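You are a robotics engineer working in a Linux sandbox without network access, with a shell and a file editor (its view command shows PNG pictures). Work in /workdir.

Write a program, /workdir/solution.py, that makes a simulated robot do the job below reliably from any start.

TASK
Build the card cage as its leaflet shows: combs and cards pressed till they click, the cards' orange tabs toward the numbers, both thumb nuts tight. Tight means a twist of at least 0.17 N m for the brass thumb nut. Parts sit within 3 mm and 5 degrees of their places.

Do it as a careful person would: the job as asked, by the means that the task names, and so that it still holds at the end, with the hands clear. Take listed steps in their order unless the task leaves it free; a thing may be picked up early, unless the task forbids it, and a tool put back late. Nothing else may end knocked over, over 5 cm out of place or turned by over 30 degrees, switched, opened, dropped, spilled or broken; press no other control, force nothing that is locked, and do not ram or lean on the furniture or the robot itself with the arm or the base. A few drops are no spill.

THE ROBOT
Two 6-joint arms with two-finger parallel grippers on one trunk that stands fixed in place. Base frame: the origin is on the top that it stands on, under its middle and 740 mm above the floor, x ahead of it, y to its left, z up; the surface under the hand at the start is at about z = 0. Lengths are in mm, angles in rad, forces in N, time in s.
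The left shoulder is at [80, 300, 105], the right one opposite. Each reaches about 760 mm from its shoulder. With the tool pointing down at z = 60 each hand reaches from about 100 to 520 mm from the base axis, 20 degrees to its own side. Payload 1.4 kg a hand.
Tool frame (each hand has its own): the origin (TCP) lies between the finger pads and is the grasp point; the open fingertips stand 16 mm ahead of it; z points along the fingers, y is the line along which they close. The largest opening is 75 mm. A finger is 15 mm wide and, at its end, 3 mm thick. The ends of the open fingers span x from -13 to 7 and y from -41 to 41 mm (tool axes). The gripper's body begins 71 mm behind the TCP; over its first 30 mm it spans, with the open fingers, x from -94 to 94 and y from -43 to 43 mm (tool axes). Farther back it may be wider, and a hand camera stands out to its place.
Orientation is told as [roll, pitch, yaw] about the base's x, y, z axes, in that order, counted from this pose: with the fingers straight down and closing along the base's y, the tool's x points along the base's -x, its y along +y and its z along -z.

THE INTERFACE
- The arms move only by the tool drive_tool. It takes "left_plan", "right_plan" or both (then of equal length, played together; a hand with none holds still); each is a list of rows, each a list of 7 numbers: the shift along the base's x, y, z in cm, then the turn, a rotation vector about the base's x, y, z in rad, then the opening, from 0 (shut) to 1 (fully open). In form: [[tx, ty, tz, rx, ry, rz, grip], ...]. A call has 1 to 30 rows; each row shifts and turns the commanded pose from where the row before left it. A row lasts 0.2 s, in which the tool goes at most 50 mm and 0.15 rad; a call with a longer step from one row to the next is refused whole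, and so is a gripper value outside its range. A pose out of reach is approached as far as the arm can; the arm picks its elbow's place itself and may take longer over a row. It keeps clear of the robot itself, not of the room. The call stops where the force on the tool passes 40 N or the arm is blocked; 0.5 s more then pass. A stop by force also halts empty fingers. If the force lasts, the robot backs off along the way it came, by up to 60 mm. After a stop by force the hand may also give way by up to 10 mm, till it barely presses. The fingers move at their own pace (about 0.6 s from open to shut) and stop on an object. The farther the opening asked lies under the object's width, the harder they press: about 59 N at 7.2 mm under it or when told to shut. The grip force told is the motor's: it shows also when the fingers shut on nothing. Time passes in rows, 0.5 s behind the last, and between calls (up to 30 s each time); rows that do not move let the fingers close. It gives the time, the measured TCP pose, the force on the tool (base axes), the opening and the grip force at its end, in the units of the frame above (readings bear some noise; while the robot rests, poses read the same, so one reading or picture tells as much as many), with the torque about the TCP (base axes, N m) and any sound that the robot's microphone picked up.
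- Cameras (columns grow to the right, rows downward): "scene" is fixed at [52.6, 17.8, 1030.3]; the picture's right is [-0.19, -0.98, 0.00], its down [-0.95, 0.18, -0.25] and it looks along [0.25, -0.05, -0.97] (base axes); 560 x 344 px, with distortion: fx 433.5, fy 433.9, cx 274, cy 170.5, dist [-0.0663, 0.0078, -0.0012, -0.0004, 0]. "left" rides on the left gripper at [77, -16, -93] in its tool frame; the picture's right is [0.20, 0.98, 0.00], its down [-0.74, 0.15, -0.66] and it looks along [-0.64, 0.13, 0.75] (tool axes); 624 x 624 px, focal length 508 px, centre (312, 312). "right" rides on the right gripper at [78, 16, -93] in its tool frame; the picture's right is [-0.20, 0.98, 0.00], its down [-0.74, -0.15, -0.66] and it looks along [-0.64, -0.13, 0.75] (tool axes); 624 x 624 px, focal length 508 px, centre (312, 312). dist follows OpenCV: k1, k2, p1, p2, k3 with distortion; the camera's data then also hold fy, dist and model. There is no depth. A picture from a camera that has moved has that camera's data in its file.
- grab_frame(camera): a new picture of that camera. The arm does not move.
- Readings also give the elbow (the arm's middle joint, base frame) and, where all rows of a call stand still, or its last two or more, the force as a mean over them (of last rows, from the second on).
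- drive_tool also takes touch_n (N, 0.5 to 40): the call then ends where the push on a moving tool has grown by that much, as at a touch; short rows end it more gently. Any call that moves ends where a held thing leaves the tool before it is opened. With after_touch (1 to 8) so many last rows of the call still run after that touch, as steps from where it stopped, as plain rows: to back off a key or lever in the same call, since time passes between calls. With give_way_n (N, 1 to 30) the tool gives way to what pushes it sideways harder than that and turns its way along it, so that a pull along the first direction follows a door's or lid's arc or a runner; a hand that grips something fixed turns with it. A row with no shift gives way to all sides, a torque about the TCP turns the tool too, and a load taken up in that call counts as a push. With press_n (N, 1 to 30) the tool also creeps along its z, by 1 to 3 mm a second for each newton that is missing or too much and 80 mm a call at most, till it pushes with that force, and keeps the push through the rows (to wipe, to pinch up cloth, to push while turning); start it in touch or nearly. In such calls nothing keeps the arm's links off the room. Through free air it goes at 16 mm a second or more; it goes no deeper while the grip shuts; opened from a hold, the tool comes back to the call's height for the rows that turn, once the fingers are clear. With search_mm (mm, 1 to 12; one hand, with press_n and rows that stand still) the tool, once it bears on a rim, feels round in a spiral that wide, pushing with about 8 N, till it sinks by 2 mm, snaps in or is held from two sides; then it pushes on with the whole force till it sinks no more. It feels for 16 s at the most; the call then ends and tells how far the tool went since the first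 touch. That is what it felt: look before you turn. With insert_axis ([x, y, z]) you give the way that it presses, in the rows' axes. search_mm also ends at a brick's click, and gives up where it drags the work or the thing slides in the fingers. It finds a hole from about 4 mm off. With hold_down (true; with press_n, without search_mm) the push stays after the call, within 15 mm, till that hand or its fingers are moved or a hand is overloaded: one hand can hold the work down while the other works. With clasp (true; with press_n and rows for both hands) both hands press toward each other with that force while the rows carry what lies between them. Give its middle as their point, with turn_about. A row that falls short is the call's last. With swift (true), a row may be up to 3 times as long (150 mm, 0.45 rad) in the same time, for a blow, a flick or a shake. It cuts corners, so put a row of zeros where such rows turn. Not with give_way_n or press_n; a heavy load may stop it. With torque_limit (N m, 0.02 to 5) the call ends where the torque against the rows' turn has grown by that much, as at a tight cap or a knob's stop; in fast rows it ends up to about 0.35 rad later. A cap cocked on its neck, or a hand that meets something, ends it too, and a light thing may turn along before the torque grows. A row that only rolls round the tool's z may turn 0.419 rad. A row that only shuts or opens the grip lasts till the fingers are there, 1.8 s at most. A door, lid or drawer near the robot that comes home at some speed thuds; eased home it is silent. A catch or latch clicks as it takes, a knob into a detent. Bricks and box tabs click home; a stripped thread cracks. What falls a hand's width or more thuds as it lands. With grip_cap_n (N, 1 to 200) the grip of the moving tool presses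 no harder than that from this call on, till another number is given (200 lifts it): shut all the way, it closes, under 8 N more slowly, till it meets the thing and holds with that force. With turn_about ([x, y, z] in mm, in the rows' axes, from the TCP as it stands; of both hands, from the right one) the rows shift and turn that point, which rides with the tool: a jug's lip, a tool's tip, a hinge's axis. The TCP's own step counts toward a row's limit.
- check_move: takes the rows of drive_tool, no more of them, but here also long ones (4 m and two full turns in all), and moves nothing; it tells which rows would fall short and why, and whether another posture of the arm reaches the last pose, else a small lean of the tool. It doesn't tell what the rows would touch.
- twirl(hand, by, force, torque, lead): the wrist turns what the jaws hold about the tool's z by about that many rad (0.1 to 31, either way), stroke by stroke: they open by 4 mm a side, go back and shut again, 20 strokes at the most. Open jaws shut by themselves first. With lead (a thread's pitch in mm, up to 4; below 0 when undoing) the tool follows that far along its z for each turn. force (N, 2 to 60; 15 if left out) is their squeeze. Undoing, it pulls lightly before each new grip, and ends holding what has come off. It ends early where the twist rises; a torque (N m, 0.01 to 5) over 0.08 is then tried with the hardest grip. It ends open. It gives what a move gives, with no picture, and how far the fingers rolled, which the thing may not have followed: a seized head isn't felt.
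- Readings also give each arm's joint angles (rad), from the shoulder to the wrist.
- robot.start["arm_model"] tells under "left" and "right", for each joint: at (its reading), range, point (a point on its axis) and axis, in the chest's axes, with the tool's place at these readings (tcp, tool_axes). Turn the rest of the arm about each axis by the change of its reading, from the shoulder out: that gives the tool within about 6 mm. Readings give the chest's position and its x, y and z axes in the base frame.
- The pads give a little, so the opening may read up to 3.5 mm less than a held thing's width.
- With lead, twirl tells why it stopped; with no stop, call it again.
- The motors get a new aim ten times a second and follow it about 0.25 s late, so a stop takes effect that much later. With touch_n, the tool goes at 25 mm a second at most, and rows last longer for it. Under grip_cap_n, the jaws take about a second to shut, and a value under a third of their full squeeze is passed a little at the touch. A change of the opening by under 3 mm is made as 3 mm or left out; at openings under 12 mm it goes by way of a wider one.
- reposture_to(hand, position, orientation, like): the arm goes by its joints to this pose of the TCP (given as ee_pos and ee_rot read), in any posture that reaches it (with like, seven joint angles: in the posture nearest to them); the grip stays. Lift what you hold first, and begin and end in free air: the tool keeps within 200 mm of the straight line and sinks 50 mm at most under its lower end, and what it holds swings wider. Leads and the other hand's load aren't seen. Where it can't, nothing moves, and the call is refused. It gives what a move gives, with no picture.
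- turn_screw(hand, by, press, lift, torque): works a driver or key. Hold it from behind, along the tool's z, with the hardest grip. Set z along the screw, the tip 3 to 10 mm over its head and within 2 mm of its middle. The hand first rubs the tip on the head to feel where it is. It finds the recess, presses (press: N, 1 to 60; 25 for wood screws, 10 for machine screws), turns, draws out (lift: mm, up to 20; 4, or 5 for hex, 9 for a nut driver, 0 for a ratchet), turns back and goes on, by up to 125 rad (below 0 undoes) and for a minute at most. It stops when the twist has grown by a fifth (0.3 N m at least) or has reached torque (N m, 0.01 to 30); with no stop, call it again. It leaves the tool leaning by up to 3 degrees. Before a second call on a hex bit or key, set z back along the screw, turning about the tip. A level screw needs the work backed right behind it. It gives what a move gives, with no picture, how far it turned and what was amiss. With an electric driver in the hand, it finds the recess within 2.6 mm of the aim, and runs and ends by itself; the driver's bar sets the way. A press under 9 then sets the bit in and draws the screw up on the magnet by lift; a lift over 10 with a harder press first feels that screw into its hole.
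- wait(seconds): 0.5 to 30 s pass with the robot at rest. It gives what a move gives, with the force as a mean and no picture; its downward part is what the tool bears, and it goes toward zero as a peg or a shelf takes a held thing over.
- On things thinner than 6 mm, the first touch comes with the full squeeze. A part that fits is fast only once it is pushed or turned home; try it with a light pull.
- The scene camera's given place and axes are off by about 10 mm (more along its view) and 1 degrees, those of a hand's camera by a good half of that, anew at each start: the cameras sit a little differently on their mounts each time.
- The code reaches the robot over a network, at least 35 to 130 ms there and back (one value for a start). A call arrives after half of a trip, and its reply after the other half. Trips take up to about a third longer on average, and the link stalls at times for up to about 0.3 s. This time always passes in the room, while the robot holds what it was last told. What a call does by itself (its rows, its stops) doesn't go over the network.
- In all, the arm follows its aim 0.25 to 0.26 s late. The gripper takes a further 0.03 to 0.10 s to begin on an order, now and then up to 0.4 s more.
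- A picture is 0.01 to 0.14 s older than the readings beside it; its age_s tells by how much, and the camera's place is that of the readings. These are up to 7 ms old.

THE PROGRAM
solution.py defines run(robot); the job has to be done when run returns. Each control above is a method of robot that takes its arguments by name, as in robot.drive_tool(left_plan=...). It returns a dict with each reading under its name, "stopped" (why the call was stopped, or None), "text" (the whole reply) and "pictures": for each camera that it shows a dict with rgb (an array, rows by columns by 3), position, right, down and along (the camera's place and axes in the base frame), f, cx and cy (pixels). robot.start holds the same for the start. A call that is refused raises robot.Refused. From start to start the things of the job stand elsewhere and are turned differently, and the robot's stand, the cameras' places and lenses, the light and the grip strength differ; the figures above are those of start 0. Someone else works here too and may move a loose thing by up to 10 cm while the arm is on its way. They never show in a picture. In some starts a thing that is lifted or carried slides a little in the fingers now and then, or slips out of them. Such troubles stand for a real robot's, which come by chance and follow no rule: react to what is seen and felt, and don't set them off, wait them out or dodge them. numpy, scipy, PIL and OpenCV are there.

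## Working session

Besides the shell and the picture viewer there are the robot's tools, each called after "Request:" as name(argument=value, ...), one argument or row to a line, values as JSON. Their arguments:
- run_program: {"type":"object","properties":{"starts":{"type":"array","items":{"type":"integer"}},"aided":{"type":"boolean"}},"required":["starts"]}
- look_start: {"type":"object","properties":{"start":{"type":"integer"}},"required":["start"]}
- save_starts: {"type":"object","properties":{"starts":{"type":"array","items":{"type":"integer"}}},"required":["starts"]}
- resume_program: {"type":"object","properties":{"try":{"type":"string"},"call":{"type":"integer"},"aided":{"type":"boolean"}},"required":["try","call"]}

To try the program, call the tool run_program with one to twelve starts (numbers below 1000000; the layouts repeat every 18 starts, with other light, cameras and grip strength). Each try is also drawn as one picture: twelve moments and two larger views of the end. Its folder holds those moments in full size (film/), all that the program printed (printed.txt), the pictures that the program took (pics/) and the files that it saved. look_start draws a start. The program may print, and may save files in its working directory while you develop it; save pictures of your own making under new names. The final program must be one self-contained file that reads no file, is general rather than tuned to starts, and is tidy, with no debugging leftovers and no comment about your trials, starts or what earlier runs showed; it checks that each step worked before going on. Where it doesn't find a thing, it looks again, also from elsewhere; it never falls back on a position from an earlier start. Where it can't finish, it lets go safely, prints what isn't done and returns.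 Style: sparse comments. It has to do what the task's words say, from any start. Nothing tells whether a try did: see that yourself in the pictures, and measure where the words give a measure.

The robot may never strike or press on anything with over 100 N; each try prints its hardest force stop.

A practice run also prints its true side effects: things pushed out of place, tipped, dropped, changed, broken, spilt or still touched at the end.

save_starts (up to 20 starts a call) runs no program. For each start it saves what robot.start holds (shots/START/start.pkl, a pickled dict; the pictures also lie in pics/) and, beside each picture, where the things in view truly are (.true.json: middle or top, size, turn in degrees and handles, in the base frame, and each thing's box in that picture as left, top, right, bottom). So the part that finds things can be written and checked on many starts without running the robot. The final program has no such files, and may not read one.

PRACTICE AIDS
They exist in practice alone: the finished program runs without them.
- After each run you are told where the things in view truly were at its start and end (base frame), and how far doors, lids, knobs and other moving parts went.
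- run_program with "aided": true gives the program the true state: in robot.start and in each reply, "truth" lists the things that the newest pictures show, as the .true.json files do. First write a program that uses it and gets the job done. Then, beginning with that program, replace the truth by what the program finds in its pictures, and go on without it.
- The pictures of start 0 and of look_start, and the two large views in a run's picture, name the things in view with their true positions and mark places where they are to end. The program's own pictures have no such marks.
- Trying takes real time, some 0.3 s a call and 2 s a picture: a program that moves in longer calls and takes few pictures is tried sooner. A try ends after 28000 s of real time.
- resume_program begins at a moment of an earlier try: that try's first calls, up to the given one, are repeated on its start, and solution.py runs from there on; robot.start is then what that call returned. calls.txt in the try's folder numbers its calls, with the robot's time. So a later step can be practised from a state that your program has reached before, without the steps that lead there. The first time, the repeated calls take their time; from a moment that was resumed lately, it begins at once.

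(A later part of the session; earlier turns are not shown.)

```bash
cd /workdir; cat lib/g_arm.py lib/h_cell.py
```

```text
# ---------------------------------------------------------------- arms

def box_distances(balls, boxes):
    """For each ball (x, y, z, radius), how far it stays from the nearest of some boxes (pose, half sizes)."""
    axes = np.stack([inv(M)[:3] for M, _ in boxes], 1).reshape(-1, 4).astype(np.float32)
    half = np.array([h for _, h in boxes], np.float32).T[..., None]
    points = np.c_[balls[:, :3], np.ones(len(balls))].astype(np.float32)
    out = np.abs(axes @ points.T).reshape(3, len(boxes), -1) - half
    return (np.sqrt((np.maximum(out, 0) ** 2).sum(0)) + np.minimum(out.max(0), 0)).min(0) - balls[:, 3]


def ball_distance(A, B):
    return (norm(A[:, None, :3] - B[:, :3]) - A[:, None, 3] - B[:, 3]).min()


def carried(M, balls):
    return np.c_[at(M, balls[:, :3]), balls[:, 3]]


def between(A, B, n):
    """n poses along the straight way from A to B, ending with B."""
    return [nudge(A, gap(B, A) * (k + 1) / n) for k in range(n)]


PLAY = np.r_[np.full(3, 1.), np.full(3, .003)]
STIFFNESS = np.array([110., 150, 110, 13, 9, 9])


class Arm:
    """One arm. Its true pose is its read pose, corrected by what the cameras have shown.

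    Its share of the cell's state holds the offsets of its joints, its base and its camera, and its passing play.
    """

    def __init__(self, cell, side, index):
        self.cell, self.side = cell, side
        self.errors, self.slack = slice(index, index + 21), slice(index + 15, index + 21)
        self.held, self.G, self.hold, self.grip, self.q = None, None, None, 1., None
        self.read(cell.robot.start)
        self.told_mount = inv(self.reading) @ camera_pose(cell.robot.start['pictures'][side])
        self.mount = self.told_mount
        self.white = np.full(3, 120.)

    def read(self, reply):
        roll, pitch, yaw = reply[self.side + '_ee_rot']
        self.width = reply[self.side + '_grip_width']
        self.force, self.torque = (np.array(reply[self.side + key]) for key in ('_contact_force', '_wrist_torque'))
        reading = T(Rz(yaw) @ Ry(pitch) @ Rx(roll) @ DOWN, reply[self.side + '_ee_pos'])
        q = ik(self.side, reading)
        way = 0 if self.q is None else norm(q - self.q)
        if way > .004:
            self.cell.forget(self.slack, np.diag(PLAY ** 2), .85 * np.exp(-way / .5))
        self.reading, self.q = reading, q
        if self.held:
            self.held.M = self.tool @ inv(self.G)

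    def pose(self, q, state=None):
        x = (self.cell.state if state is None else state)[self.errors]
        return nudge(moved(fk(self.side, q + x[:6]), x[6:9]), x[15:])

    def camera(self, q, state=None):
        x = (self.cell.state if state is None else state)[self.errors]
        return self.pose(q, state) @ nudge(self.mount, x[9:15])

    def solve(self, M):
        x = self.cell.state[self.errors]
        return ik(self.side, moved(nudge(M, -x[15:]), -x[6:9])) - x[:6]

    @property
    def tool(self):
        return self.pose(self.q)

    @property
    def other(self):
        return next(arm for arm in self.cell.arms if arm is not self)

    def covers(self):
        """The solids of this arm, as far as they hide things from its own camera."""
        x = self.cell.state[self.errors]
        shoulder, elbow, root, _, swivel = chain(self.side, self.q + x[:6])[0] + x[6:9]
        return hand_covers(self.tool, self.width) + [link_cover(shoulder, elbow), link_cover(root, swivel)]

    def balls(self, q, width):
        """Balls that enclose the upper arm, the rest of the links, and the hand."""
        x = self.cell.state[self.errors]
        (shoulder, elbow, root, wrist, swivel), tool = chain(self.side, q + x[:6])
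        motor = swivel + 50 * Rz(q[0]) @ Ry(q[1:4].sum()) @ UP
        upper = np.c_[np.linspace(shoulder, elbow, 6) + x[6:9], np.full(6, 46)]
        fore = np.c_[np.vstack([np.linspace(root, wrist, 5), swivel, motor]) + x[6:9], [58, 52, 50, 50, 54, 46, 46]]
        return upper, fore, carried(moved(tool, x[6:9] + x[15:18]), hand_balls(width))

    def clearance(self, qs, width=None, load=None, ignore=(), other=None, floor=0):
        """How far each posture stays from all things, and from a floor; `load` is a held shape with its grasp."""
        width = self.width if width is None else width
        boxes = self.cell.boxes([self.held, *ignore])
        theirs = np.vstack(self.other.balls(*(other or (self.other.q, self.other.width))))
        result = []
        for q in qs:
            upper, fore, hand = self.balls(q, width)
            if load:
                hand = np.vstack([hand, carried(self.pose(q) @ inv(load[1]), load[0].balls)])
            mine = np.vstack([upper[2:], fore, hand])
            near = theirs[norm(theirs[:, :3] - hand[0, :3]) < 330]
            room = min(box_distances(mine, boxes).min(), ball_distance(hand, upper), ball_distance(mine[:11], theirs),
                       ball_distance(hand, near) if len(near) else np.inf)
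            result.append((room, (mine[:, 2] - mine[:, 3]).min() - floor))
        return np.array(result).reshape(-1, 2)

    @property
    def load(self):
        return self.held and (self.held.shape, self.G)

    # ---- moving

    def call(self, control, **arguments):
        reply = getattr(self.cell.robot, control)(**arguments)
        for arm in self.cell.arms:
            arm.read(reply)
        self.cell.listen(reply)
        return reply

    def play(self, qs, rest=0, free=False, **options):
        """Goes through postures, one a row, as steps from where the arm is read; `free` if nothing is to stop it."""
        poses = [self.reading] + [fk(self.side, q) for q in qs]
        rows = [[*(d[:3] / 10), *d[3:], self.grip] for d in map(gap, poses[1:], poses)] + [[0] * 6 + [self.grip]] * rest
        for k in range(0, len(rows), 30):
            reply = self.call('drive_tool', **{self.side + '_plan': np.array(rows[k:k + 30], float).tolist()}, **options)
            if 'would meet' in reply['text']:
                raise Trouble('the arm comes too close to the robot')
            if reply['stopped'] and free:
                raise Trouble('stopped on the way: %s' % reply['stopped'])
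            if reply['stopped']:
                break
        return reply

    def glide(self, M, step=8., **options):
        """Goes along a straight line."""
        d = gap(M, self.tool)
        qs = [self.solve(N) for N in between(self.tool, M, int(max(norm(d[:3]) / step, norm(d[3:]) / .08)) + 1)]
        if min(map(leeway, qs)) < -.03:
            raise Trouble('out of reach')
        return self.play([np.clip(q, LOW + .005, HIGH - .005) for q in qs], **options)

    def push(self, force, point):
        """A step toward pressing straight down on a point with a force, free of side loads."""
        J = np.array([gap(fk(self.side, self.q + 1e-5 * e), self.reading) for e in np.eye(6)])
        missing = np.r_[force * UP - self.force, np.cross(point - self.tool[:3, 3], UP) * force / 1000 - self.torque]
        step = -.5 * (J * [100, 100, 100, 1e5, 1e5, 1e5]) @ missing / STIFFNESS
        return self.play([self.q + step * k / 3 for k in (1, 2, 3)], rest=3)

    def settle(self, M, within=.7, points=((0, 0, 0),), tries=4):
        """Corrects the pose till some points that ride with the tool are close enough to their places."""
        for _ in range(tries):
            if norm((at(M, points) - at(self.tool, points)) * [1, 1, .5]).max() < within:
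                break
            self.glide(M)

    def open(self, width):
        grip = float(np.clip(width / 75, 0, 1))
        if grip != self.grip:
            self.grip = grip
            self.play([], rest=1)

    def shut(self, force=200):
        self.grip = 0.
        self.play([], rest=1, grip_cap_n=force)

    def sweep(self, a, b, step):
        """Postures from a to b, about `step` mm apart."""
        n = int(np.abs(b - a) @ [480, 450, 350, 260, 200, 170] * .7 / step) + 1
        return list(np.linspace(a, b, n + 1)[1:])

    def route(self, goal):
        """Corner postures of a way to a goal that keeps well off everything between its ends."""
        ends = np.array([self.q, goal])
        margins = self.clearance(ends, load=self.load, floor=55) - 1.5
        tips = np.array([self.pose(q)[:3, 3] for q in ends])

        def free(a, b, want):
            qs = self.sweep(a, b, 12)
            if min(map(leeway, qs)) < min(0, leeway(ends[0])):
                return False
            for some in (qs[2::5], qs):
                away = norm(np.array([self.pose(q)[:3, 3] for q in some]).reshape(-1, 1, 3) - tips)
                need = np.minimum(want, (margins + want * away[..., None] / (120, 70)).min(1))
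                if (self.clearance(some, load=self.load, floor=55) < need).any():
                    return False
            return True

        def raised(q, by):
            return np.clip(q + by * np.array([0, -1, .3, .5, 0, 0]), LOW + .05, HIGH - .05)

        for want in (30, 14):
            for by in (0, .15, .3, .55):
                way = [ends[0], raised(ends[0], by), raised(goal, by), goal] if by else list(ends)
                if all(free(a, b, want) for a, b in zip(way, way[1:])):
                    return way
            trees = [[[q]] for q in ends]
            for k in range(500):
                tree, rest = trees[k % 2], trees[1 - k % 2]
                aim = ends[RNG.integers(2)] + RNG.normal(0, .55, 6) + [0, -.25, 0, 0, 0, 0]
                aim = np.clip(aim, LOW + .08, HIGH - .08)
                branch = min(tree, key=lambda way: norm(way[-1] - aim))
                aim = branch[-1] + unit(aim - branch[-1]) * min(norm(aim - branch[-1]), RNG.uniform(.1, .9))
                if free(branch[-1], aim, want):
                    tree.append(branch + [aim])
                    nearest = min(rest, key=lambda way: norm(way[-1] - aim))
                    if free(aim, nearest[-1], want):
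                        way = (tree[-1] + nearest[::-1])[::1 - k % 2 * 2]
                        for i in range(len(way) - 2, 0, -1):
                            if free(way[i - 1], way[i + 1], want):
                                del way[i]
                        return way
        raise NoWay('no free way')

    def move(self, goal):
        """Goes to a posture through free air."""
        for _ in range(3):
            way = self.route(goal)
            fine = np.array([way[0]] + [q for a, b in zip(way, way[1:]) for q in self.sweep(a, b, 4)])
            poses = [fk(self.side, q) for q in fine]
            steps = [max(norm(d[:3]) / 38, norm(d[3:]) / .125) for d in map(gap, poses[1:], poses)]
            length = np.r_[0, np.cumsum(steps)]
            rows = np.arange(int(length[-1] + 2.5), 0, -1)
            pace = np.minimum(1, np.minimum(rows - 1, rows[::-1]) / 2.5 + .3)
            marks = np.cumsum(pace) / pace.sum() * length[-1]
            self.play(np.array([np.interp(marks, length, joint) for joint in fine.T]).T, free=True)
            if norm(self.q - goal) < .15:
                return
        raise Trouble('the arm does not get there')

    def park(self):
        if norm(self.q - PARK[self.side]) > .1:
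            self.move(PARK[self.side])

    # ---- looking

    def look(self):
        reply = self.cell.robot.grab_frame(camera=self.side)
        picture = reply['pictures'][self.side]
        self.cell.listen(reply)
        view = View(picture, self.camera(self.q), self.white, self.covers() + self.other.covers() + [(CAMERA, self.other.tool)])
        view.arm, view.q = self, self.q
        return view

    def find_mount(self, pictures):
        """Where the camera sits on the hand, from the outline of the open fingers."""
        shape, views = finger_outline(75), [View(picture, self.told_mount, self.white) for picture in pictures]
        starts = [moved(slid(T(), shape, views[0], s), depth * self.told_mount[:3, 2])
                  for s in shifts(shape, T(), views[0], [], 56, 2) for depth in (0, -8, 8)]
        fits = [Fit(shape, T(), spread(6, .008), views[:1], reach=(20, 14, 9, 5), start=M) for M in starts]
        fit = Fit(shape, T(), spread(6, .008), views, reach=(5, 3), start=max(fits, key=lambda fit: fit.found).M)
        if fit.share > .55:
            self.mount = inv(fit.M) @ self.told_mount
        else:
            self.cell.forget(slice(self.errors.start + 9, self.slack.start), spread(5, .008))


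# ---------------------------------------------------------------- the work cell

FRAME, PART = slice(0, 6), slice(6, 12)
PARK = {side: np.array([.1 * sign, -.4, .35, 1.2, 0, 0]) for side, sign in SIGN.items()}


def block(x, y, z):
    V = box(x, y, z)
    return T(p=V.mean(0)), np.ptp(V, axis=0) / 2


class Cell:
    """The robot and what it knows of the room.

    A Kalman filter joins the errors of the cage's pose, of the pose of the part in work, and of both arms.
    """

    def __init__(self, robot):
        self.robot, self.things, self.cage, self.part = robot, [Thing('trunk', TRUNK, T())], None, None
        arm = np.r_[np.full(6, .03), 8, 8, 3, np.full(3, .6), np.full(3, .003), PLAY]
        self.state, self.cov = np.zeros(54), np.diag(np.r_[np.ones(12), arm, arm] ** 2)
        self.arms = [Arm(self, side, 12 + 21 * k) for k, side in enumerate(SIGN)]
        self.unseen = [block((130, 900), (-900, 900), (0, 85)), block((370, 900), (-900, 900), (0, 275)),
                       block((600, 900), (-900, 900), (0, 1500)), block((-900, 900), (-900, -420), (0, 1500))]

    def boxes(self, ignore=()):
        return self.unseen + [(thing.M @ M, half) for thing in self.things if thing not in ignore
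                              for M, half in thing.shape.bulk]

    def scenery(self, *ignore):
        return [(thing.shape, thing.M) for thing in self.things if thing not in ignore]

    def add(self, thing):
        self.things.append(thing)
        return thing

    def forget(self, which, cov, keep=0.):
        self.state[which] *= keep
        self.cov[which] *= keep
        self.cov[:, which] *= keep
        self.cov[which, which] += (1 - keep ** 2) * cov

    def fix_frame(self):
        """From now on everything is told relative to where the cage is taken to be."""
        self.cov -= self.cov[:, FRAME] @ np.linalg.solve(self.cov[FRAME, FRAME] + spread(.01, 1e-5), self.cov[FRAME])

    def focus(self, part, cov):
        """Makes a part the one in work; its spread is along the tool's axes if it is held."""
        self.part = part
        self.forget(PART, cov)

    def listen(self, reply):
        if self.part and 'snap' in str(reply.get('heard')):
            self.part.clicked = True

    def holder(self, thing):
        return next((arm for arm in self.arms if arm.held is thing), None)

    def where(self, thing, state):
        arm = self.holder(thing)
        if arm:
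            return arm.pose(arm.q, state) @ nudge(T(), state[PART]) @ inv(arm.G)
        return nudge(thing.M, state[FRAME if thing is self.cage else PART])

    def sight(self, view, thing, share=.5, least=12):
        """Fits the cage or the part in work in an arm's newest view, and refines the state."""
        def seen(state):
            return gap(view.C @ inv(view.arm.camera(view.q, state)) @ self.where(thing, state), thing.M)

        view.C = view.arm.camera(view.q)
        H = np.array([seen(self.state + 1e-4 * e) / 1e-4 for e in np.eye(len(self.state))]).T
        S = H @ self.cov @ H.T + spread(.2, .001)
        fit = search(thing.shape, thing.M, S, view, self.scenery(thing))
        d = gap(fit.M, thing.M)
        if fit.share < share or fit.found < least or d @ np.linalg.solve(S, d) > 45:
            return None
        gain = self.cov @ H.T @ np.linalg.inv(S)
        self.state, self.cov = self.state + gain @ d, self.cov - gain @ (S - fit.cov) @ gain.T
        for each in filter(None, (self.cage, self.part)):
            each.M = self.where(each, self.state)
            arm = self.holder(each)
            if arm:
                arm.G = inv(each.M) @ arm.tool
        self.state[:12] = 0
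        view.C, view.covers[:5] = view.arm.camera(view.q), view.arm.covers()
        return fit

    def observe(self, arm):
        """A new view, in which the cage corrects the arm."""
        view = arm.look()
        view.anchor = self.cage.M if self.cage and self.sight(view, self.cage, least=30) else None
        return view

    def shown(self, C, points, scenery):
        """Which points a camera at C would see."""
        local = at(inv(C), points)
        far, _ = cast(scenery, C[:3, 3], unit(points - C[:3, 3]))
        return (np.abs(local[:, :2]).max(1) < .58 * local[:, 2]) & (far > norm(local) - 3)

    def viewpoints(self, arm, points, distance, prefer, ignore=(), passing=()):
        """The best free postures from which an arm's camera sees some points, clear of postures of the other arm."""
        target, options, best = points.mean(0), [], []
        others = [(q, arm.other.width) for q in (arm.other.q, *passing)]
        for turn, steep, roll, far in itertools.product(
                np.arange(16) * PI / 8, (.55, .8, 1.05, 1.3), np.arange(-3, 4) * .45, (1, 1.3, 1.7, 2.2)):
            R = Rz(turn) @ Ry(steep) @ [[0, 0, 1], [1, 0, 0], [0, 1, 0]] @ Rz(roll)
            C = T(R @ Rx(-.26), target - R[:, 2] * distance * far)
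            q = ik(arm.side, C @ inv(arm.mount))
            if leeway(q) > .03:
                options.append((prefer(C, q) + far - 1 + .5 * abs(steep - 1) + .12 * norm(q - arm.q), C))
        scenery = self.scenery(arm.held, *ignore) + arm.other.covers() + [(CAMERA, arm.other.tool)]
        for cost, C in sorted(options, key=first):
            if len(best) == 3 and cost > best[-1][0]:
                break
            q = arm.solve(C @ inv(arm.mount))
            if leeway(q) > .05 and all(arm.clearance([q], load=arm.load, other=other).min() > 28 for other in others):
                shown = self.shown(C, points, scenery + hand_covers(arm.pose(q), arm.width))
                best = sorted(best + [(cost + 4 * (1 - shown.mean()), q)] * int(shown.any()), key=first)[:3]
        return [q for _, q in best]

    def aim(self, arm, points, distance, prefer, **options):
        """Moves an arm's camera to where it sees some points; tells whether it could."""
        for q in self.viewpoints(arm, points, distance, prefer, **options):
            with contextlib.suppress(NoWay):
                arm.move(q)
                return True
        return False

    def glance(self, arm, points, distance, earlier=(), **options):
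        """A view of some points, from another side than the earlier views if that can be had; or None."""
        middle = points.mean(0)

        def alike(C, q):
            return sum(max(0, 1 - norm(unit(middle - view.eye) - unit(middle - C[:3, 3])) / .5)
                       * (1 + max(0, 1 - norm(view.q - q))) for view in earlier)

        if not arm.other.held:
            arm.other.park()
        return self.observe(arm) if self.aim(arm, points, distance, alike, **options) else None

    def scan(self, low, high, times, views):
        """Adds views till each spot of a patch of the table, or of the low things on it, has been seen so many times."""
        columns = box(*(np.arange(a + 20, b, 40) for a, b in zip(low, high)), np.arange(5, 120, 15))
        solid = [(thing.M @ M, half) for thing in self.things for M, half in thing.shape.bulk]
        taken = (box_distances(np.c_[columns, np.zeros(len(columns))], solid) < 4).reshape(-1, 8)
        top = (taken * np.arange(1, 9)).max(1)
        points = columns.reshape(-1, 8, 3)[top < 8, top[top < 8]]
        points = points[np.isinf([cast(self.scenery(), p, UP[None])[0][0] for p in points])]
        near = norm(points[:, None] - points) < 150

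        def covered(view):
            return self.shown(view.C, points, self.scenery() + view.covers) & (norm(points - view.eye) < 480)

        need = times - sum(map(covered, views), np.zeros(len(points)))
        for arm in sorted(self.arms, key=lambda arm: -norm(arm.q - PARK[arm.side])):
            while (wanted := (need > 0) & (points[:, 1] * SIGN[arm.side] > -20)).any():
                group = near[np.argmax((near @ (need * wanted)) * wanted)] & wanted
                earlier = [view for view in views if self.shown(view.C, points[group], []).mean() > .5]
                need[group] -= .5
                if view := self.glance(arm, points[group], 280, earlier):
                    views.append(view)
                    need -= covered(view) * np.where(group, .5, 1)
        return views
```

```bash
cd /workdir; cat lib/i_kinds.py lib/j_survey.py
```

```text
# ---------------------------------------------------------------- kinds of parts

X, Y = np.eye(3)[:2]
Grasp = collections.namedtuple('Grasp', 'cost G width')


def grasps(width, points, closings, approach, pitches, cost=0., depth=16):
    """Tool poses in a part's frame: each point lies `depth` ahead of the TCP, with the tool pitched about it."""
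    found = []
    for (k, point), closing, pitch in itertools.product(enumerate(points), closings, pitches):
        R = np.array([np.cross(closing, approach), closing, approach]).T @ Ry(pitch)
        G = T(R, point - depth * R[:, 2] - 6.5 * abs(np.sin(pitch)) * approach * (depth > 15))
        found.append(Grasp(cost + .1 * k + 2 * (pitch - pitches[0]) ** 2, G, width))
    return found


def edge_grasps(depth):
    """Grasps of a card by its upper and lower edge, with the fingertips reaching so far past its plane."""
    return [grasp for s in (1, -1) for width, places in ((63, (-4, -20, 12)), (55.7, (33, -37))) for grasp in
            grasps(width, box(places, [s * depth], [63 - width / 2]), [UP, -UP], s * Y, (0, -.15, .15, -.35), .8)]


def turns(n, span=2 * PI):
    return np.arange(n) * span / n


def likes(n, height=None):
    """The moves that take a part into itself: n turns, and turning it over if its height is given."""
    upright = [T(Rz(a)) for a in turns(n)]
    return upright + [M @ T(Rx(PI), [0, 0, height]) for M in upright if height]


@dataclasses.dataclass(eq=False)
class Kind:
    """What the parts of one kind share. Heights count from the seat."""
    rests: list  # ways to rest at the start: pose and turns
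    doubt: np.ndarray = dataclasses.field(default_factory=lambda: spread([4, 4, 1.], [.015, .015, .05]))
    stand: Shape = None
    lies: list = ()  # steady poses on the bare table
    likes: list = None
    grasps: list = None
    makeshifts: list = ()  # grasps only for picking it up after a fall
    skims: list = ()  # grasps only for picking it off the bare table
    stages: tuple = ()  # heights at which it is lined up, and how closely
    caught: float = 0.  # below this height it is on its way into the seat
    seated: float = 2.2  # below this height it has arrived
    play: float = 3.  # farther beside its seat than this, it stands on the rim
    points: tuple = ((0, 0, 0),)  # what has to meet the cage
    clicks: bool = False


PITCHES = (-.2, -.35, -.05, -.5, .12, -.65, .3, -.8)
FEW = (-.2, -.5, .12, -.75)
COMB_ON_SIDE = T(Ry(PI / 2), [-17.6, 0, 6])
COMBS = Kind(
    [(T(), turns(60, PI)), (COMB_ON_SIDE, turns(120))], lies=[T(), COMB_ON_SIDE], likes=likes(2),
    grasps=grasps(12, box([0], (0, 14, -14, 42, -42), [18]), [X], -UP, PITCHES)
    + grasps(35.2, box([-4.4], (14, -14, 42, -42, 70, -70, 91, -91), [17.6]), [UP, -UP], -X, FEW)
    + grasps(12, box([0], (42, -42, 14, -14, 70, -70), [16]), [X], UP, FEW, .3),
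    makeshifts=grasps(12, box([0], (70, -70, 91, -91), [22]), [X], -UP, FEW, .5),
    stages=((15, 1.2),), caught=7, seated=3, points=((0, PIN_Y, 0), (0, -PIN_Y, 0)), clicks=True)
CARD_KIND = Kind(
    [(T(p=[0, 0, 5]), turns(48))], stand=HOLDER, lies=[T(Rx(PI / 2), [0, 31, 4]), T(Rx(-PI / 2), [0, -31, 2])],
    likes=likes(1),
    grasps=grasps(1.6, box((-2, -14, 12, 26), [0], [45]), [Y, -Y], -UP, PITCHES)
    + grasps(1.6, box([31], [0], (30, 42)), [Y, -Y], -X, FEW, .5),
    makeshifts=grasps(1.6, box([-31], [0], (38, 24)), [Y, -Y], X, FEW, .5)
    + grasps(1.6, box((-4, -20, 12), [0], [12]), [Y, -Y], UP, FEW, .5) + edge_grasps(5),
    skims=edge_grasps(-1),
    stages=((27, 1.5), (10, 1.)), caught=7.5, seated=3, play=1.5, points=((-40, 0, 7), (40, 0, 7)), clicks=True)
PILLARS = Kind(
    [(T(p=[0, 0, 4]), [0])], stand=PEG, lies=[T()], likes=likes(24, 68.3),
    grasps=grasps(15, box([0], [0], (42, 52, 30)), [Y], -UP, (-.5, -.7, -.9, -1.1), depth=8)
    + grasps(15, box([-5.7], [0], (34, 50, 18)), [Y], -X, (-.2, -.5, .2, .5), .5),
    stages=((90, 1.),), caught=79)
BARS = Kind(
    [(T(p=[0, 0, 6]), turns(60, PI))], spread([4, 4, 4.], [.1, .1, .04]), lies=[T()], likes=likes(2),
    grasps=grasps(20, box([0], (14, -14, 42, -42), [1.6]), [X], -UP, PITCHES)
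    + grasps(20, box([0], (42, -42, 70, -70), [6.6]), [X], UP, FEW, .3),
    makeshifts=grasps(20, box([0], (70, -70, 100, -100), [1.6]), [X], -UP, FEW, .5)
    + grasps(8.2, box([-4], (14, -14, 42, -42, 70, -70), [4.1]), [UP, -UP], -X, FEW, .5),
    stages=((22, 1.2),), caught=12, seated=2.5, points=((0, STUD_Y, 0), (0, -STUD_Y, 0)))
NUTS = Kind(
    [(T(), [0])], lies=[T()], likes=likes(24), grasps=grasps(24.8, box([0], [0], [3]), [Y], -UP, (*PITCHES, .45, .6)),
    makeshifts=grasps(24.8, box([0], [0], [11]), [Y], UP, FEW) + grasps(24.8, box([-7], [0], [8.5]), [Y], -X, (0, -.5, .5)),
    stages=((13.5, 1.),), caught=7.5, seated=7.5)
TRAYS, RESTS = Kind([(T(), turns(9, PI / 2))]), Kind([(T(), turns(12, PI))])

# The leaflet's steps: name, shape, kind and seat.
STEPS = ([('comb', COMB, COMBS, T(p=[x, 0, 0])) for x in (PIN_X, -PIN_X)]
         + [(name + ' card', CARD[name], CARD_KIND, T(p=[0, (3 - k) * PITCH, 5.9])) for k, name in enumerate(CARDS)]
         + [('pillar', PILLAR, PILLARS, T(p=[0, y, 0])) for y in (STUD_Y, -STUD_Y)]
         + [('bar', BAR, BARS, T(p=[0, 0, 68.3]))]
         + [('nut', NUT, NUTS, T(p=[0, y, 76.5])) for y in (STUD_Y, -STUD_Y)])


# ---------------------------------------------------------------- getting to know the room

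PLAINNESS = ('bar', 'red card', 'green card', 'yellow card', 'blue card', 'pillar', 'nut', 'black card', 'comb',
             'white card')


def learn_camera(arm):
    """Finds the camera's white and its place on the hand."""
    views = []
    for turn in (0, .45, .9):
        q = ik(arm.side, T(DOWN, [220, 300 * SIGN[arm.side], 140]))
        arm.move(np.r_[-turn * SIGN[arm.side], q[1:]])
        views.append(arm.look())
    arm.white = table_white(views)
    arm.find_mount([view.picture for view in views])
    arm.park()


def find_cage(cell):
    for y, arm in itertools.product((-140, 60, -300, 260), cell.arms[::-1]):
        view = cell.glance(arm, box((300, 480), (y - 130, y + 130), [10]), 400)
        if view is None:
            continue
        plan = Plan([view], (200, y - 300), (600, y + 300), [])
        for score, M in plan.candidates(BOARD_TOP, T(p=[0, 0, BOARD]), np.arange(-6, 7) * .08, 2):
            cell.cage = Thing('cage', CAGE, M)
            cell.forget(FRAME, spread([25, 25, .3], [.001, .001, .1]))
            if score > .1 and cell.sight(view, cell.cage, .6, 100):
                cell.add(cell.cage)
                return arm
            cell.cage = None
    raise Trouble('the cage is not to be seen')


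def calibrate(cell, arm):
    """Learns an arm's errors from views of the cage."""
    views = []
    for _ in range(9):
        view = cell.glance(arm, at(cell.cage.M, box((-50, 0, 50), np.arange(-2, 3) * 55, [13])), 240, views)
        views += [view] if view else []
        anchored = [view for view in views if view.anchor is not None]
        if len(anchored) == 5:
            break
    return anchored


def patch(cell, x=(-400, 240), y=(-365, 485)):
    """Corners of a patch of the table, given from the cage's middle."""
    middle = cell.cage.M[:2, 3]
    return np.maximum(middle + (x[0], y[0]), (20, -900)), middle + (x[1], y[1])


def find_leaflet(cell, views):
    for times in (2, 4):
        cell.scan(*patch(cell, (60, 140), (-340, 340)), times, views)
        plan = Plan(views, *patch(cell, (50, 220), (-365, 400)), cell.scenery())
        score, M = plan.candidates(LEAFLET_FOOT, T(), np.arange(-20, 21) * .015, 1)[0]
        if score > .35:
            cell.add(Thing('leaflet', LEAFLET, M @ T(p=[85, 0, 0])))
            cell.unseen.pop()
            return


def variants(thing, M):
    """Poses that are easily mistaken for M."""
    if thing.kind is COMBS:
        over = [M @ T(Rx(PI), [0, 0, 35.2])] if M[2, 2] < .5 else []
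        return [M @ T(p=[0, y, 0]) for y in (14, -14, 28, -28)] + over
    if thing.kind is BARS:
        level = T(Rz(np.arctan2(-M[0, 1], M[1, 1])), at(M, BAR.middle))
        return [level @ T(Ry(roll)) @ T(p=-BAR.middle) for roll in (0, .25, -.25, .5, -.5)]
    return [M @ T(Rz(PI))] if thing.kind is CARD_KIND else []


def find(cell, things, views, low, high):
    """Looks for things within a patch of the table, and gives those that it has not found."""
    plan, missing = Plan(views, low, high, cell.scenery()), []
    for thing in things:
        kind = thing.kind
        stand = [kind.stand] if kind.stand else []
        taken = [each.centre for each in cell.things if each.name == 'stand' and kind is RESTS]

        def tried(M):
            return refine(thing.shape, M, kind.doubt, views, cell.scenery() + [(shape, M) for shape in stand])

        options = [option for rest, angles in kind.rests
                   for option in plan.candidates(thing.shape, rest, angles, 3, taken)]
        fits = [tried(M) for score, M in options if score > max(.15, .65 * max(map(first, options)))]
        for share, M in sorted(fits, key=first, reverse=True)[:1 + (kind is COMBS)]:
            fits += map(tried, variants(thing, M) if share > .25 else [])
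        share, M = max(fits, key=first, default=(0, None))
        if share > (.6 if kind is RESTS else .47):
            thing.M = M
            new = [thing] + [Thing('stand', shape, M) for shape in stand]
            plan.cover([(each.shape, each.M) for each in map(cell.add, new)])
        else:
            missing.append(thing)
    return missing


def hunt(cell, part, views, low, high, levels=np.arange(2, 135, 4)):
    """How well the likeliest pose of a part fits some views, and that pose; the part may lie in any way."""
    shape = part.shape

    def tried(score, M):
        share, M = refine(shape, M, spread(4, .08), views, cell.scenery(part))
        return share * np.sqrt(score / options[0][0]), M, score

    def about_middle(R):
        return T(p=shape.middle) @ T(R) @ T(p=-shape.middle)

    options = Plan(views, low, high, cell.scenery(part)).poses(shape, levels, 8)
    fits = []
    for score, M in options:
        if score > max(map(first, fits), default=0) ** 2 * options[0][0] and score > 0:
            fits.append(tried(score, M))
    if not fits:
        return 0, None
    _, M, score = max(fits, key=first)
    turned = [Rx(PI)] * (part.kind in (COMBS, NUTS)) + [Ry(PI / 2)] * (part.kind in (COMBS, BARS))
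    fits += [tried(score, M @ about_middle(R)) for R in turned]
    fits += [tried(score, max(fits, key=first)[1] @ T(p=[0, y, 0])) for y in (14, -14) * (part.kind is COMBS)]
    quality, M, _ = max(fits, key=first)
    return quality, M @ about_middle(Ry(PI)) if part.kind is BARS and M[2, 2] < 0 else M


def explore(cell):
    """Calibrates the arms and finds everything; gives the parts."""
    for arm in cell.arms:
        arm.park()
    for arm in cell.arms:
        learn_camera(arm)
    arm = find_cage(cell)
    views = calibrate(cell, arm)
    cell.add(Thing('bench', BENCH, cell.cage.M))
    cell.unseen[1:] = [block((cell.cage.M[0, 3] + 62, 900), (-900, 900), (0, 275))]
    views += calibrate(cell, arm.other)
    cell.fix_frame()
    for view in views:
        D = cell.cage.M @ inv(view.anchor)
        view.C, view.covers = D @ view.C, [(shape, D @ M) for shape, M in view.covers]
    cell.things[-1].M = cell.cage.M
    find_leaflet(cell, views)
    parts = [Thing(name, shape, kind=kind) for name, shape, kind, _ in STEPS]
    missing = [Thing('tray', TRAY, kind=TRAYS)] + sorted(parts, key=lambda part: PLAINNESS.index(part.name))
    missing += [Thing('rest', REST, kind=RESTS) for _ in range(2)]
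    for times in (3, 5, 8):
        missing = find(cell, missing, cell.scan(*patch(cell), times, views), *patch(cell))
        if not set(missing) & set(parts):
            break
    del cell.unseen[0]
    return parts
```

```bash
cd /workdir; cat lib/k_plan.py
```

```text
# ---------------------------------------------------------------- planning holds

# An arm with its tool's pose G in a part's frame. The fingers open by `spare` beyond the part's width, and come
# in at G @ askew where they cannot come in squarely.
Hold = collections.namedtuple('Hold', 'cost arm G width spare askew', defaults=[np.eye(4)])
Way = collections.namedtuple('Way', 'cost first meeting last')
APPROACH, LIFT, HAND_OVER = 45, 40, 3.
EDGEWISE = 50  # a wider grip holds a card by its edges
FINGERTIP = np.array([.5, 0, 16])
TILTS = [np.eye(3), Ry(.35), Ry(-.35), Rx(.3), Rx(-.3)]
SKEWS = [(.3 + 3 * abs(lean) + .2 * short, T(p=[0, 0, 16 - short]) @ T(Rx(lean)) @ T(p=[0, 0, -16]))
         for lean in (0, .12, -.12, .24, -.24) for short in (0, 2, 4) if lean or short]


def back(tool, by):
    return moved(tool, -by * tool[:3, 2])


def lean(tool):
    return np.arccos(np.clip(-tool[2, 2], -1, 1))


def ease(arm, poses, least=.03):
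    """The cost and the postures of some tool poses; None if one is out of reach."""
    qs = []
    for M in poses:
        qs.append(arm.solve(M))
        if leeway(qs[-1]) < least:
            return None
    return .03 / (min(map(leeway, qs)) + .02) + .1 * qs[0][5] ** 2 + .3 * qs[0][4] ** 2, qs


def tightness(room):
    return 4 / max(room, .1) ** 1.2


def room_for(arm, part, qs, width):
    return arm.clearance(qs, width, ignore=[part], other=(PARK[arm.other.side], 75))[:, 0].min()


def best_hold(arm, part, M, grasp, rise, spares, askew=np.eye(4)):
    """The best way for an arm to hold a part at M by a grasp, under any of the part's likenesses; or None."""
    options, best = [], None
    for like in part.kind.likes:
        tool = M @ like @ grasp.G @ askew
        if tool[2, 2] < -.3 and (way := ease(arm, [tool, moved(tool, rise * UP), back(tool, APPROACH)])):
            options.append((*way, like @ grasp.G))
    for cost, qs, G in sorted(options, key=first):
        for spare in spares:
            if best and best.cost <= cost + tightness(spare / 2 + 1):
                break
            balls = carried(M @ G @ askew, hand_balls(grasp.width + spare))
            if (balls[:, 2] - balls[:, 3]).min() > .2 and room_for(arm, part, qs[:1], grasp.width + spare) > 1:
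                room = room_for(arm, part, [*qs, (qs[0] + qs[2]) / 2], grasp.width + spare)
                room = min(room, *(room_for(arm, part, qs[:1], grasp.width + k * spare) + 2 for k in (0, .5)))
                total = cost + tightness(min(room, spare / 2 + 1))
                if room > 1 and (not best or total < best.cost):
                    best = Hold(total, arm, G, grasp.width, spare, askew)
    return best and best._replace(cost=best.cost + grasp.cost)


def stand_of(cell, part):
    return next((thing for thing in cell.things if thing.name == 'stand' and norm(gap(thing.M, part.M)[:3]) < 10), None)


def rise(cell, part):
    """How far a part has to be lifted to be free."""
    x, y, z = np.abs(at(inv(cell.cage.M), part.M[:3, 3]))
    pinned = part.kind is PILLARS and x < 5 and abs(y - STUD_Y) < 5
    return max(LIFT, (STUD_TOP + 12 - z) * pinned)


def ways_to_take(cell, part, skewed=True):
    """Holds by which a part can be picked up, the best first."""
    def holds(options, extra=0, askew=np.eye(4)):
        found = (best_hold(arm, part, part.M, grasp, rise(cell, part), spares(grasp), askew)
                 for arm in cell.arms for grasp in options)
        return [hold._replace(cost=hold.cost + extra) for hold in found if hold]

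    def spares(grasp):
        return [spare for spare in (24, 14, 11, 8) if grasp.width + spare < 75]

    if stand_of(cell, part):
        return sorted(holds(part.kind.grasps), key=first)
    options = [*part.kind.grasps, *part.kind.makeshifts]
    skims = [grasp for grasp in part.kind.skims if at(part.M @ grasp.G, box([0], (-30, 30), [16]))[:, 2].max() < 8]
    ways = holds(options + skims)
    for extra, askew in sorted(SKEWS * skewed, key=first):
        if min(map(first, ways), default=np.inf) > extra + 1.6:
            ways += holds([grasp for grasp in options if grasp.width < EDGEWISE], extra, askew)
    return sorted(ways, key=first)


def paths_out(cell, part):
    """Paths, as shifts, along which a fallen part can slide to roomy places; the most promising first."""
    steps = np.arange(-32, 33) * 8.
    shifts = box(steps, steps, [0])
    points = at(part.M, np.vstack([part.shape.balls[::3, :3], part.shape.skin[0][::3]]))
    loose = [thing for thing in cell.things if thing.kind is NUTS and not thing.done]
    boxes, nuts = cell.boxes([part, *loose]), [(nut.M @ M, half) for nut in loose if nut is not part for M, half in NUT.bulk]

    def rooms(points, boxes):
        return np.array([box_distances(np.c_[point + shifts, np.full(len(shifts), 3)], boxes) for point in points])

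    def rubs(boxes):
        room = rooms(points + 4 * UP, boxes)
        return np.maximum(np.minimum(room[:, [len(shifts) // 2]], 0) - room - .5, 0).max(0)

    room = rooms(np.minimum(points, [np.inf, np.inf, 4]), boxes + nuts).min(0)
    toll = 1 + 6 * rubs(boxes) + (.4 * rubs(nuts) if nuts else 0) + ramp(room, 15, 0)
    links = cKDTree(shifts).sparse_distance_matrix(cKDTree(shifts), 12).tocsr().multiply(toll * RNG.uniform(.8, 1.2, len(toll)))
    costs, before = dijkstra(links, indices=len(shifts) // 2, return_predecessors=True)
    costs += 600 * ramp(room, 4, -4) - 5 * np.minimum(room, 30) + 1e4 * (norm(shifts) < 20)
    costs += .5 * norm((part.centre + shifts)[:, :2] - (270, np.clip(part.centre[1], -250, 250)))
    for _ in range(20):
        path = [costs.argmin()]
        costs[norm(shifts - shifts[path[0]]) < 25] = np.inf
        for _ in range(100):
            path += [before[path[-1]]] * int(before[path[-1]] >= 0)
        yield shifts[path[::-1]]


def way_to_drag(cell, part):
    """An arm and the tool poses through which its shut fingers, pressed on a part, draw it into the open; or None."""
    def promise(path):
        M, flat = part.M, min((rest @ like for rest in part.kind.lies for like in part.kind.likes),
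                              key=lambda N: -N[2, :3] @ part.M[2, :3])
        flat = T(Rz(gap(M, flat)[5])) @ flat
        part.M = moved(flat, (part.centre + path[-1] - at(flat, part.shape.middle)) * (1, 1, 0))
        cost, part.M = min(map(first, ways_to_take(cell, part, False)), default=9), M
        return cost < 3

    paths, starts, options = list(paths_out(cell, part)), [], []
    path = next(filter(promise, paths), paths[0])
    spots = part.centre + .85 * (at(part.M, RNG.permutation(part.shape.skin[0])[:20]) - part.centre)
    for spot in spots + 200 * UP:
        drop, covered = (cast(things, spot, -UP[None])[0][0] for things in ([(part.shape, part.M)], cell.scenery(part)))
        for arm, turn, tilt in itertools.product(cell.arms * int(drop < covered), turns(8), TILTS):
            tool = T(Rz(turn) @ DOWN @ tilt, spot - (drop - 3) * UP) @ T(p=-FINGERTIP)
            if (way := ease(arm, [tool, moved(tool, LIFT * UP)])) and (room := room_for(arm, part, way[1], 0)) > 1:
                starts.append((way[0] + .02 * norm((spot - part.centre)[:2]) + lean(tool) + tightness(room), arm, tool))
    for cost, arm, tool in sorted(starts, key=first)[:80]:
        def free(M):
            way = ease(arm, [M, moved(M, LIFT * UP)])
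            return way and room_for(arm, part, way[1], 0) > 1

        tools = list(itertools.takewhile(free, (moved(tool, shift) for shift in path)))
        options += [(cost - 8 * len(tools) / len(path), arm, tools)] * (len(tools) > 2)
        if len(tools) == len(path):
            break
    return min(options, key=first)[1:] if options else None


@functools.cache
def meeting_poses(side):
    places = RNG.uniform((170, -150, 150), (340, 150, 320), (8000, 3))
    return [M for M in map(T, Rotation.random(8000, RNG).as_matrix(), places) if leeway(ik(side, M)) > .12]


def meeting(part, giver, taker):
    """A posture of the giver in which the other arm can take a part over, and that arm's hold; or None."""
    def hand(hold, G, away):
        return carried(back(G, away), hand_balls(hold.width + 20))

    def apart(G, stages):
        return min(ball_distance(hand(giver, giver.G, a), hand(taker, G, b)) for a, b in stages)

    options = [(apart(G, [(0, 0)]), G) for G in (like @ taker.G for like in part.kind.likes)]
    for room, G in sorted(options, key=first, reverse=True)[:2]:
        if room < 7 or apart(G, [(0, 20), (0, APPROACH), (20, 0), (APPROACH, 0)]) < 7:
            continue
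        step = inv(giver.G) @ G
        ranked = [(min(leeway(ik(giver.arm.side, M)), leeway(ik(taker.arm.side, M @ step))), M)
                  for M in meeting_poses(giver.arm.side)]
        for _, M in sorted(ranked, key=first, reverse=True)[:15]:
            mine, theirs = (ease(hold.arm, [N, back(N, APPROACH)], .1) for hold, N in ((giver, M), (taker, M @ step)))
            if not mine or not theirs:
                continue
            a, b = mine[1][0], theirs[1][0]
            alone = giver.arm.clearance(mine[1], giver.width, (part.shape, giver.G), [part], (PARK[taker.arm.side], 75))
            rooms = [taker.arm.clearance(theirs[1], taker.width + 20, None, [part], (a, giver.width), 60).min(),
                     giver.arm.clearance(mine[1], giver.width + 20, None, [part], (b, taker.width), 60).min()]
            if alone.min() > 20 and min(rooms) > 6:
                return a, taker._replace(G=G, spare=20)
    return None


def first_holds(cell, part):
    arm = cell.holder(part)
    return [arm.hold._replace(cost=0, G=arm.G)] if arm else ways_to_take(cell, part)


def plan(cell, part, starts, goal):
    """The cheapest way of a part from one of some holds to a pose, with at most two hand-overs; or None."""
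    def ending(arm, grasp):
        return best_hold(arm, part, goal, grasp, part.kind.stages[0][0] + 10, (12, 7))

    def met(a, b):
        key = a.arm, id(a.G), id(b.G)
        if key not in known:
            known[key] = meeting(part, a, b)
        return known[key]

    known = {}
    ways = [(a.cost + b.cost, [a, b]) for a in starts if (b := ending(a.arm, Grasp(0, a.G, a.width)))]
    if starts and min(map(first, ways), default=np.inf) > HAND_OVER + starts[0].cost:
        ends = sorted(filter(None, (ending(arm, grasp) for arm in cell.arms for grasp in part.kind.grasps)), key=first)
        ways += [(a.cost + HAND_OVER + b.cost, [a, b, b]) for a in starts for b in ends if a.arm is not b.arm]
        for arm in cell.arms:
            ways += [(a.cost + 2 * HAND_OVER + grasp.cost + b.cost, [a, Hold(0, arm.other, *grasp[1:], 20), b, b])
                     for a in [a for a in starts if a.arm is arm][:12] for grasp in part.kind.grasps
                     for b in [b for b in ends if b.arm is arm][:12]]
    for cost, holds in sorted(ways, key=first):
        if all(met(a, b) for a, b in zip(holds[:-2], holds[1:])):
            return Way(cost, holds[0], met(*holds[:2]) if len(holds) > 2 else None, holds[-1])
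    return None


def free_places(cell, part):
    """Poses for a part on the bare table, the roomiest and handiest first."""
    boxes = cell.boxes([part])
    poses = [T(Rz(turn), spot) @ rest for spot in box(np.arange(160, 350, 20), np.arange(-300, 200, 20), [0])
             for rest in part.kind.lies for turn in ([0] if part.kind is NUTS else turns(4))]
    rooms = [box_distances(carried(M, part.shape.balls[::3]), boxes).min() for M in poses]
    ranked = [(.1 * norm(M[:2, 3] - (270, -100)) - min(room, 45), M) for M, room in zip(poses, rooms) if room > 12]
    return [M for _, M in sorted(ranked, key=first)[:60]]


def hemmed_in(cell, part):
    """Whether a part would be hard to pick up beside the built cage."""
    things = cell.things
    cell.things = [thing for thing in things if thing.kind in (None, TRAYS, RESTS, NUTS)]
    cell.things += [Thing(name, shape, cell.cage.M @ seat) for name, shape, kind, seat in STEPS if kind is not NUTS]
    cost = min(map(first, ways_to_take(cell, part)), default=np.inf)
    cell.things = things
    return cost


def turning_holds(cell, nut):
    """The holds, all round a nut on its stud, through which one arm can best turn it clockwise."""
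    options = []
    for arm, grasp in itertools.product(cell.arms, NUTS.grasps):
        holds = []
        for turn in -turns(48):
            G = T(Rz(turn)) @ grasp.G
            way = ease(arm, [nut.M @ G, moved(nut.M @ G, 8 * UP), back(nut.M @ G, 25)], .07)
            free = way and room_for(arm, nut, way[1][:1], grasp.width + 12) > 2
            holds.append(Hold(way[0] + grasp.cost, arm, G, grasp.width, 12) if free else None)
        for k, n in itertools.product(range(48), (4, 6, 8, 11, 14, 17)):
            run = (holds + holds)[k:k + n]
            if all(run) and ease(arm, [back(nut.M @ run[0].G, APPROACH)]):
                options.append((np.mean([hold.cost for hold in run]) + 10 / n, run))
    if not options:
        raise Trouble('no arm can turn it')
    return min(options, key=first)[1]
```

```bash
cd /workdir; cat lib/l_handle.py
```

```text
# ---------------------------------------------------------------- handling parts

IN_HAND = spread([2.5, .7, 2.5], [.02, .04, .02])
SLID = spread([9, 1, 7], [.03, .15, .03])
AT_REST = spread([3, 3, 1.5], [.02, .02, .03])
CREEP = spread([.4, .1, .4], [.002, .005, .002])


def watch(cell, *arms):
    """Looks at the part in work with some arms' cameras; tells whether any saw it."""
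    return any([cell.sight(cell.observe(arm), cell.part) for arm in arms])


def lose(cell, part):
    for arm in cell.arms:
        arm.held = None
    cell.things.remove(part)
    cell.part = None
    raise Trouble('the %s is not where it was' % part.name)


def inspect(cell, points, arms):
    """Close views of some points, from several sides."""
    middle, views = points.mean(0), []
    for arm in sorted(arms, key=lambda arm: -middle[1] * SIGN[arm.side]):
        while len(views) < 3 and (view := cell.glance(arm, points, 140 + norm(points - middle).max(), views)):
            views.append(view)
    return views


def seek(cell, part):
    """Looks for a part round its last known place, and then all over the table."""
    for arm in cell.arms:
        arm.park()
        arm.open(75)
    low, high = patch(cell)
    rounds, views, best = [((low, high), 3), ((low, high), 5)], [], (0, None)
    size = norm(part.shape.high - part.shape.low) / 2

    def around(M, reach):
        middle = np.clip(at(M, part.shape.middle)[:2], low, high)
        return np.maximum(middle - reach, low), np.minimum(middle + reach, high)

    if part.M is not None:
        rounds = [(around(part.M, size + 70), 2), (around(part.M, size + 150), 3)] + rounds
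    for k, (corners, times) in enumerate(rounds):
        quality, M = hunt(cell, part, cell.scan(*corners, times, views), *corners)
        if quality > .25:
            views += inspect(cell, at(M, part.shape.balls[::4, :3]), cell.arms)
            best = max(best, hunt(cell, part, views, *around(M, size + 40)), key=first)
        if best[0] > .66 - .08 * k:
            part.M, part.fresh, part.doubtful = best[1], True, False
            return cell.add(part)
    raise Trouble('the %s is nowhere to be seen' % part.name)


def examine(cell, part):
    """Holds a part up before the other hand's camera, to find anew how it sits in the fingers."""
    arm = cell.holder(part)
    arm.other.park()
    arm.other.open(75)
    arm.move(ik(arm.side, T(Rz(-.6 * SIGN[arm.side]) @ DOWN @ Ry(-.6), [250, 110 * SIGN[arm.side], 230])))
    views = [cell.observe(arm), *inspect(cell, at(part.M, part.shape.balls[::4, :3]), [arm.other])]
    reach = norm(part.shape.high - part.shape.low) / 2 + 25
    low, high = part.centre - reach, part.centre + reach
    quality, M = hunt(cell, part, views, low[:2], high[:2], np.arange(low[2], high[2], 4))
    if quality > .5 and box_distances(np.array([[*at(arm.tool, FINGERTIP / 2), 0]]), [(M @ N, h) for N, h in part.shape.bulk]) < 12:
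        relabel(arm, inv(M) @ arm.tool)
    part.doubtful = False
    cell.focus(part, IN_HAND)
    locate(cell, arm)


def drag(cell, part):
    """Presses shut fingers on a fallen part and draws it toward the open table; tells whether there was a way to."""
    way = None if stand_of(cell, part) else way_to_drag(cell, part)
    if not way:
        return False
    arm, tools = way
    arm.other.park()
    arm.open(0)
    arm.move(arm.solve(moved(tools[0], LIFT * UP)))
    cell.observe(arm)
    arm.glide(moved(tools[0], 10 * UP))
    arm.settle(moved(tools[0], 10 * UP))
    if arm.glide(moved(tools[0], -10 * UP), 2, touch_n=5)['stopped']:
        for _ in range(2):
            arm.push(8, at(arm.tool, FINGERTIP))
    height, swept = gap(arm.tool, tools[0])[2], []
    for tool in tools[3::3] + tools[-1:] * 2:
        stopped = arm.glide(moved(tool, height * UP), 5, touch_n=16)['stopped']
        swept.append(moved(part.M, gap(arm.tool, tools[0])[:3] * (1, 1, 0)))
        if stopped:
            break
    for _ in range(3):
        arm.push(0, at(arm.tool, FINGERTIP))
    arm.glide(moved(arm.tool, LIFT * UP))
    boxes = [(M @ N, half) for M in swept for N, half in part.shape.bulk]
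    shifted = [part] + [thing for thing in cell.things if thing.kind is NUTS and thing is not part and not thing.done
                        and box_distances(np.array([[*thing.centre, 0]]), boxes) < 18]
    part.M, part.misses, cell.part = swept[-1], 0, None
    cell.things = [thing for thing in cell.things if thing not in shifted]
    for thing in shifted:
        seek(cell, thing)
    return True


def gripping(arm, hold):
    return max(.2, hold.width - 5) < arm.width < hold.width + 5


def check_grip(cell, arm):
    if not gripping(arm, arm.hold):
        lose(cell, arm.held)


def locate(cell, *arms):
    """Finds anew how a held part sits between the fingers."""
    part = cell.part
    check_grip(cell, cell.holder(part))
    cell.cov[PART, PART] += CREEP
    if watch(cell, *arms):
        return True
    cell.focus(part, SLID)
    return watch(cell, *arms)


def reach_for(cell, part, hold):
    """Brings open fingers round a part, guided by their camera, and shuts them."""
    arm, stand, planned = hold.arm, stand_of(cell, part), part.M

    def goal(away=0):
        return back(part.M @ hold.G @ hold.askew, away)

    arm.open(hold.width + hold.spare)
    arm.move(arm.solve(goal(APPROACH)))
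    if cell.holder(part):
        cell.forget(arm.slack, spread(4, .012))
    else:
        cell.focus(part, AT_REST)
    trusted, part.fresh = part.fresh or cell.holder(part), False
    if not (watch(cell, arm) or trusted) or not cell.holder(part) and norm(gap(part.M, planned)[:3]) > 12:
        lose(cell, part)
    if stand:
        stand.M = part.M
    arm.glide(goal(18))
    arm.settle(goal(18))
    watch(cell, arm)
    arm.settle(goal(18), 1)
    if arm.glide(goal(1.5), 4, touch_n=12)['stopped'] and gap(goal(), arm.tool)[:3] @ arm.tool[:3, 2] > 4:
        raise Trouble('the fingers met something')
    arm.settle(goal(), 1, tries=2)
    if hold.width > EDGEWISE and arm.glide(goal(-7), 1.5, touch_n=6)['stopped']:
        for _ in range(2):
            arm.push(6, at(arm.tool, FINGERTIP))
    arm.shut(25 if hold.width > EDGEWISE else 200)


def seize(cell, part, hold):
    arm = hold.arm
    arm.other.park()
    reach_for(cell, part, hold)
    if not gripping(arm, hold):
        lose(cell, part)
    deeper = at(inv(part.M @ hold.G), arm.tool[:3, 3])[2] * (hold.width > EDGEWISE)
    arm.held, arm.hold, arm.G, part.home = part, hold, hold.G @ T(p=deeper * UP), part.M
    cell.focus(part, IN_HAND)


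def take(cell, part, hold):
    arm, height = hold.arm, rise(cell, part)
    part.misses += 1
    seize(cell, part, hold)
    part.clicked = False
    arm.glide(moved(arm.tool, 12 * UP), 3)
    arm.glide(moved(arm.tool, (height - 12) * UP))
    locate(cell, arm)
    part.misses = 0


def let_go(arm, spare):
    arm.held = None
    arm.open(arm.hold.width + spare)
    withdraw(arm, APPROACH)


def withdraw(arm, by):
    """Backs the fingers off as far as the arm can, up to some length."""
    for length in (by, by * .7, by * .4):
        if ease(arm, [back(arm.tool, length)], -.02):
            arm.glide(back(arm.tool, 10), 3)
            arm.glide(back(arm.tool, length - 10))
            return


def hand_over(cell, part, q, hold):
    giver, taker = cell.holder(part), hold.arm
    taker.park()
    giver.move(q)
    locate(cell, giver)
    reach_for(cell, part, hold)
    if not gripping(taker, hold):
        raise Trouble('the other hand missed the %s' % part.name)
    taker.held, taker.hold, taker.G = part, hold, hold.G
    let_go(giver, 20)
    giver.park()
    cell.focus(part, IN_HAND)
    locate(cell, taker)


def relabel(arm, G):
    """Counts a held part as the likeness of itself that G holds."""
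    arm.G, arm.held.M = G, arm.tool @ inv(G)


def relax(arm, force=3):
    """Leaves just a light, straight push on a held part."""
    for _ in range(4):
        arm.push(force, arm.held.centre)
        if norm(arm.force - force * UP) < 5:
            break


def set_down(cell, part, places):
    """Puts a part down at the first of some places that its hand can get to, picking it up first if need be."""
    for place, start in itertools.product(places, first_holds(cell, part)[:4]):
        if best_hold(start.arm, part, place, Grasp(0, start.G, start.width), LIFT, (14,)):
            break
    else:
        raise Trouble('no place for the %s' % part.name)
    arm = start.arm
    if not arm.held:
        take(cell, part, start)
    end = best_hold(arm, part, place, Grasp(0, arm.G, start.width), LIFT, (14, 8))
    if not end:
        raise Trouble('the %s sits askew' % part.name)
    relabel(arm, end.G)
    arm.move(arm.solve(moved(place, 30 * UP) @ arm.G))
    locate(cell, arm)
    arm.settle(moved(place, 20 * UP) @ arm.G)
    arm.glide(moved(place, -3 * UP) @ arm.G, 3, touch_n=7)
    relax(arm)
    let_go(arm, end.spare)
    part.M, part.hemmed = T(place[:3, :3], [*part.M[:2, 3], place[2, 3]]), None


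def fetch(cell, part, goal):
    """Gets a part into a hand that can put it at a goal; gives that arm."""
    for _ in range(10):
        arm = cell.holder(part)
        if arm and part.doubtful:
            examine(cell, part)
        starts = first_holds(cell, part)
        if not arm and min(map(first, starts), default=np.inf) > 6 - 2.5 * part.misses and drag(cell, part):
            continue
        way = plan(cell, part, starts, goal)
        if not way:
            set_down(cell, part, free_places(cell, part))
        elif not arm:
            take(cell, part, way.first)
        elif way.meeting:
            hand_over(cell, part, *way.meeting)
        else:
            relabel(arm, way.last.G)
            arm.hold = way.last
            return arm
    raise Trouble('no hold on the %s will do' % part.name)


def recover(cell):
    """Frees both hands after a mishap."""
    for arm in cell.arms:
        if arm.held and not gripping(arm, arm.hold):
            with contextlib.suppress(Trouble):
                lose(cell, arm.held)
    for arm in sorted(cell.arms, key=lambda arm: bool(arm.held)):
        with contextlib.suppress(Trouble):
            if arm.held:
                arm.held.doubtful = True
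                for _ in range(6):
                    if arm.clearance([arm.q], load=arm.load).min() < 10:
                        arm.glide(moved(arm.tool, 20 * UP), 4, touch_n=20)
            elif arm.clearance([arm.q]).min() < 12:
                if not arm.grip:
                    arm.open(arm.width + 10)
                withdraw(arm, APPROACH)
```

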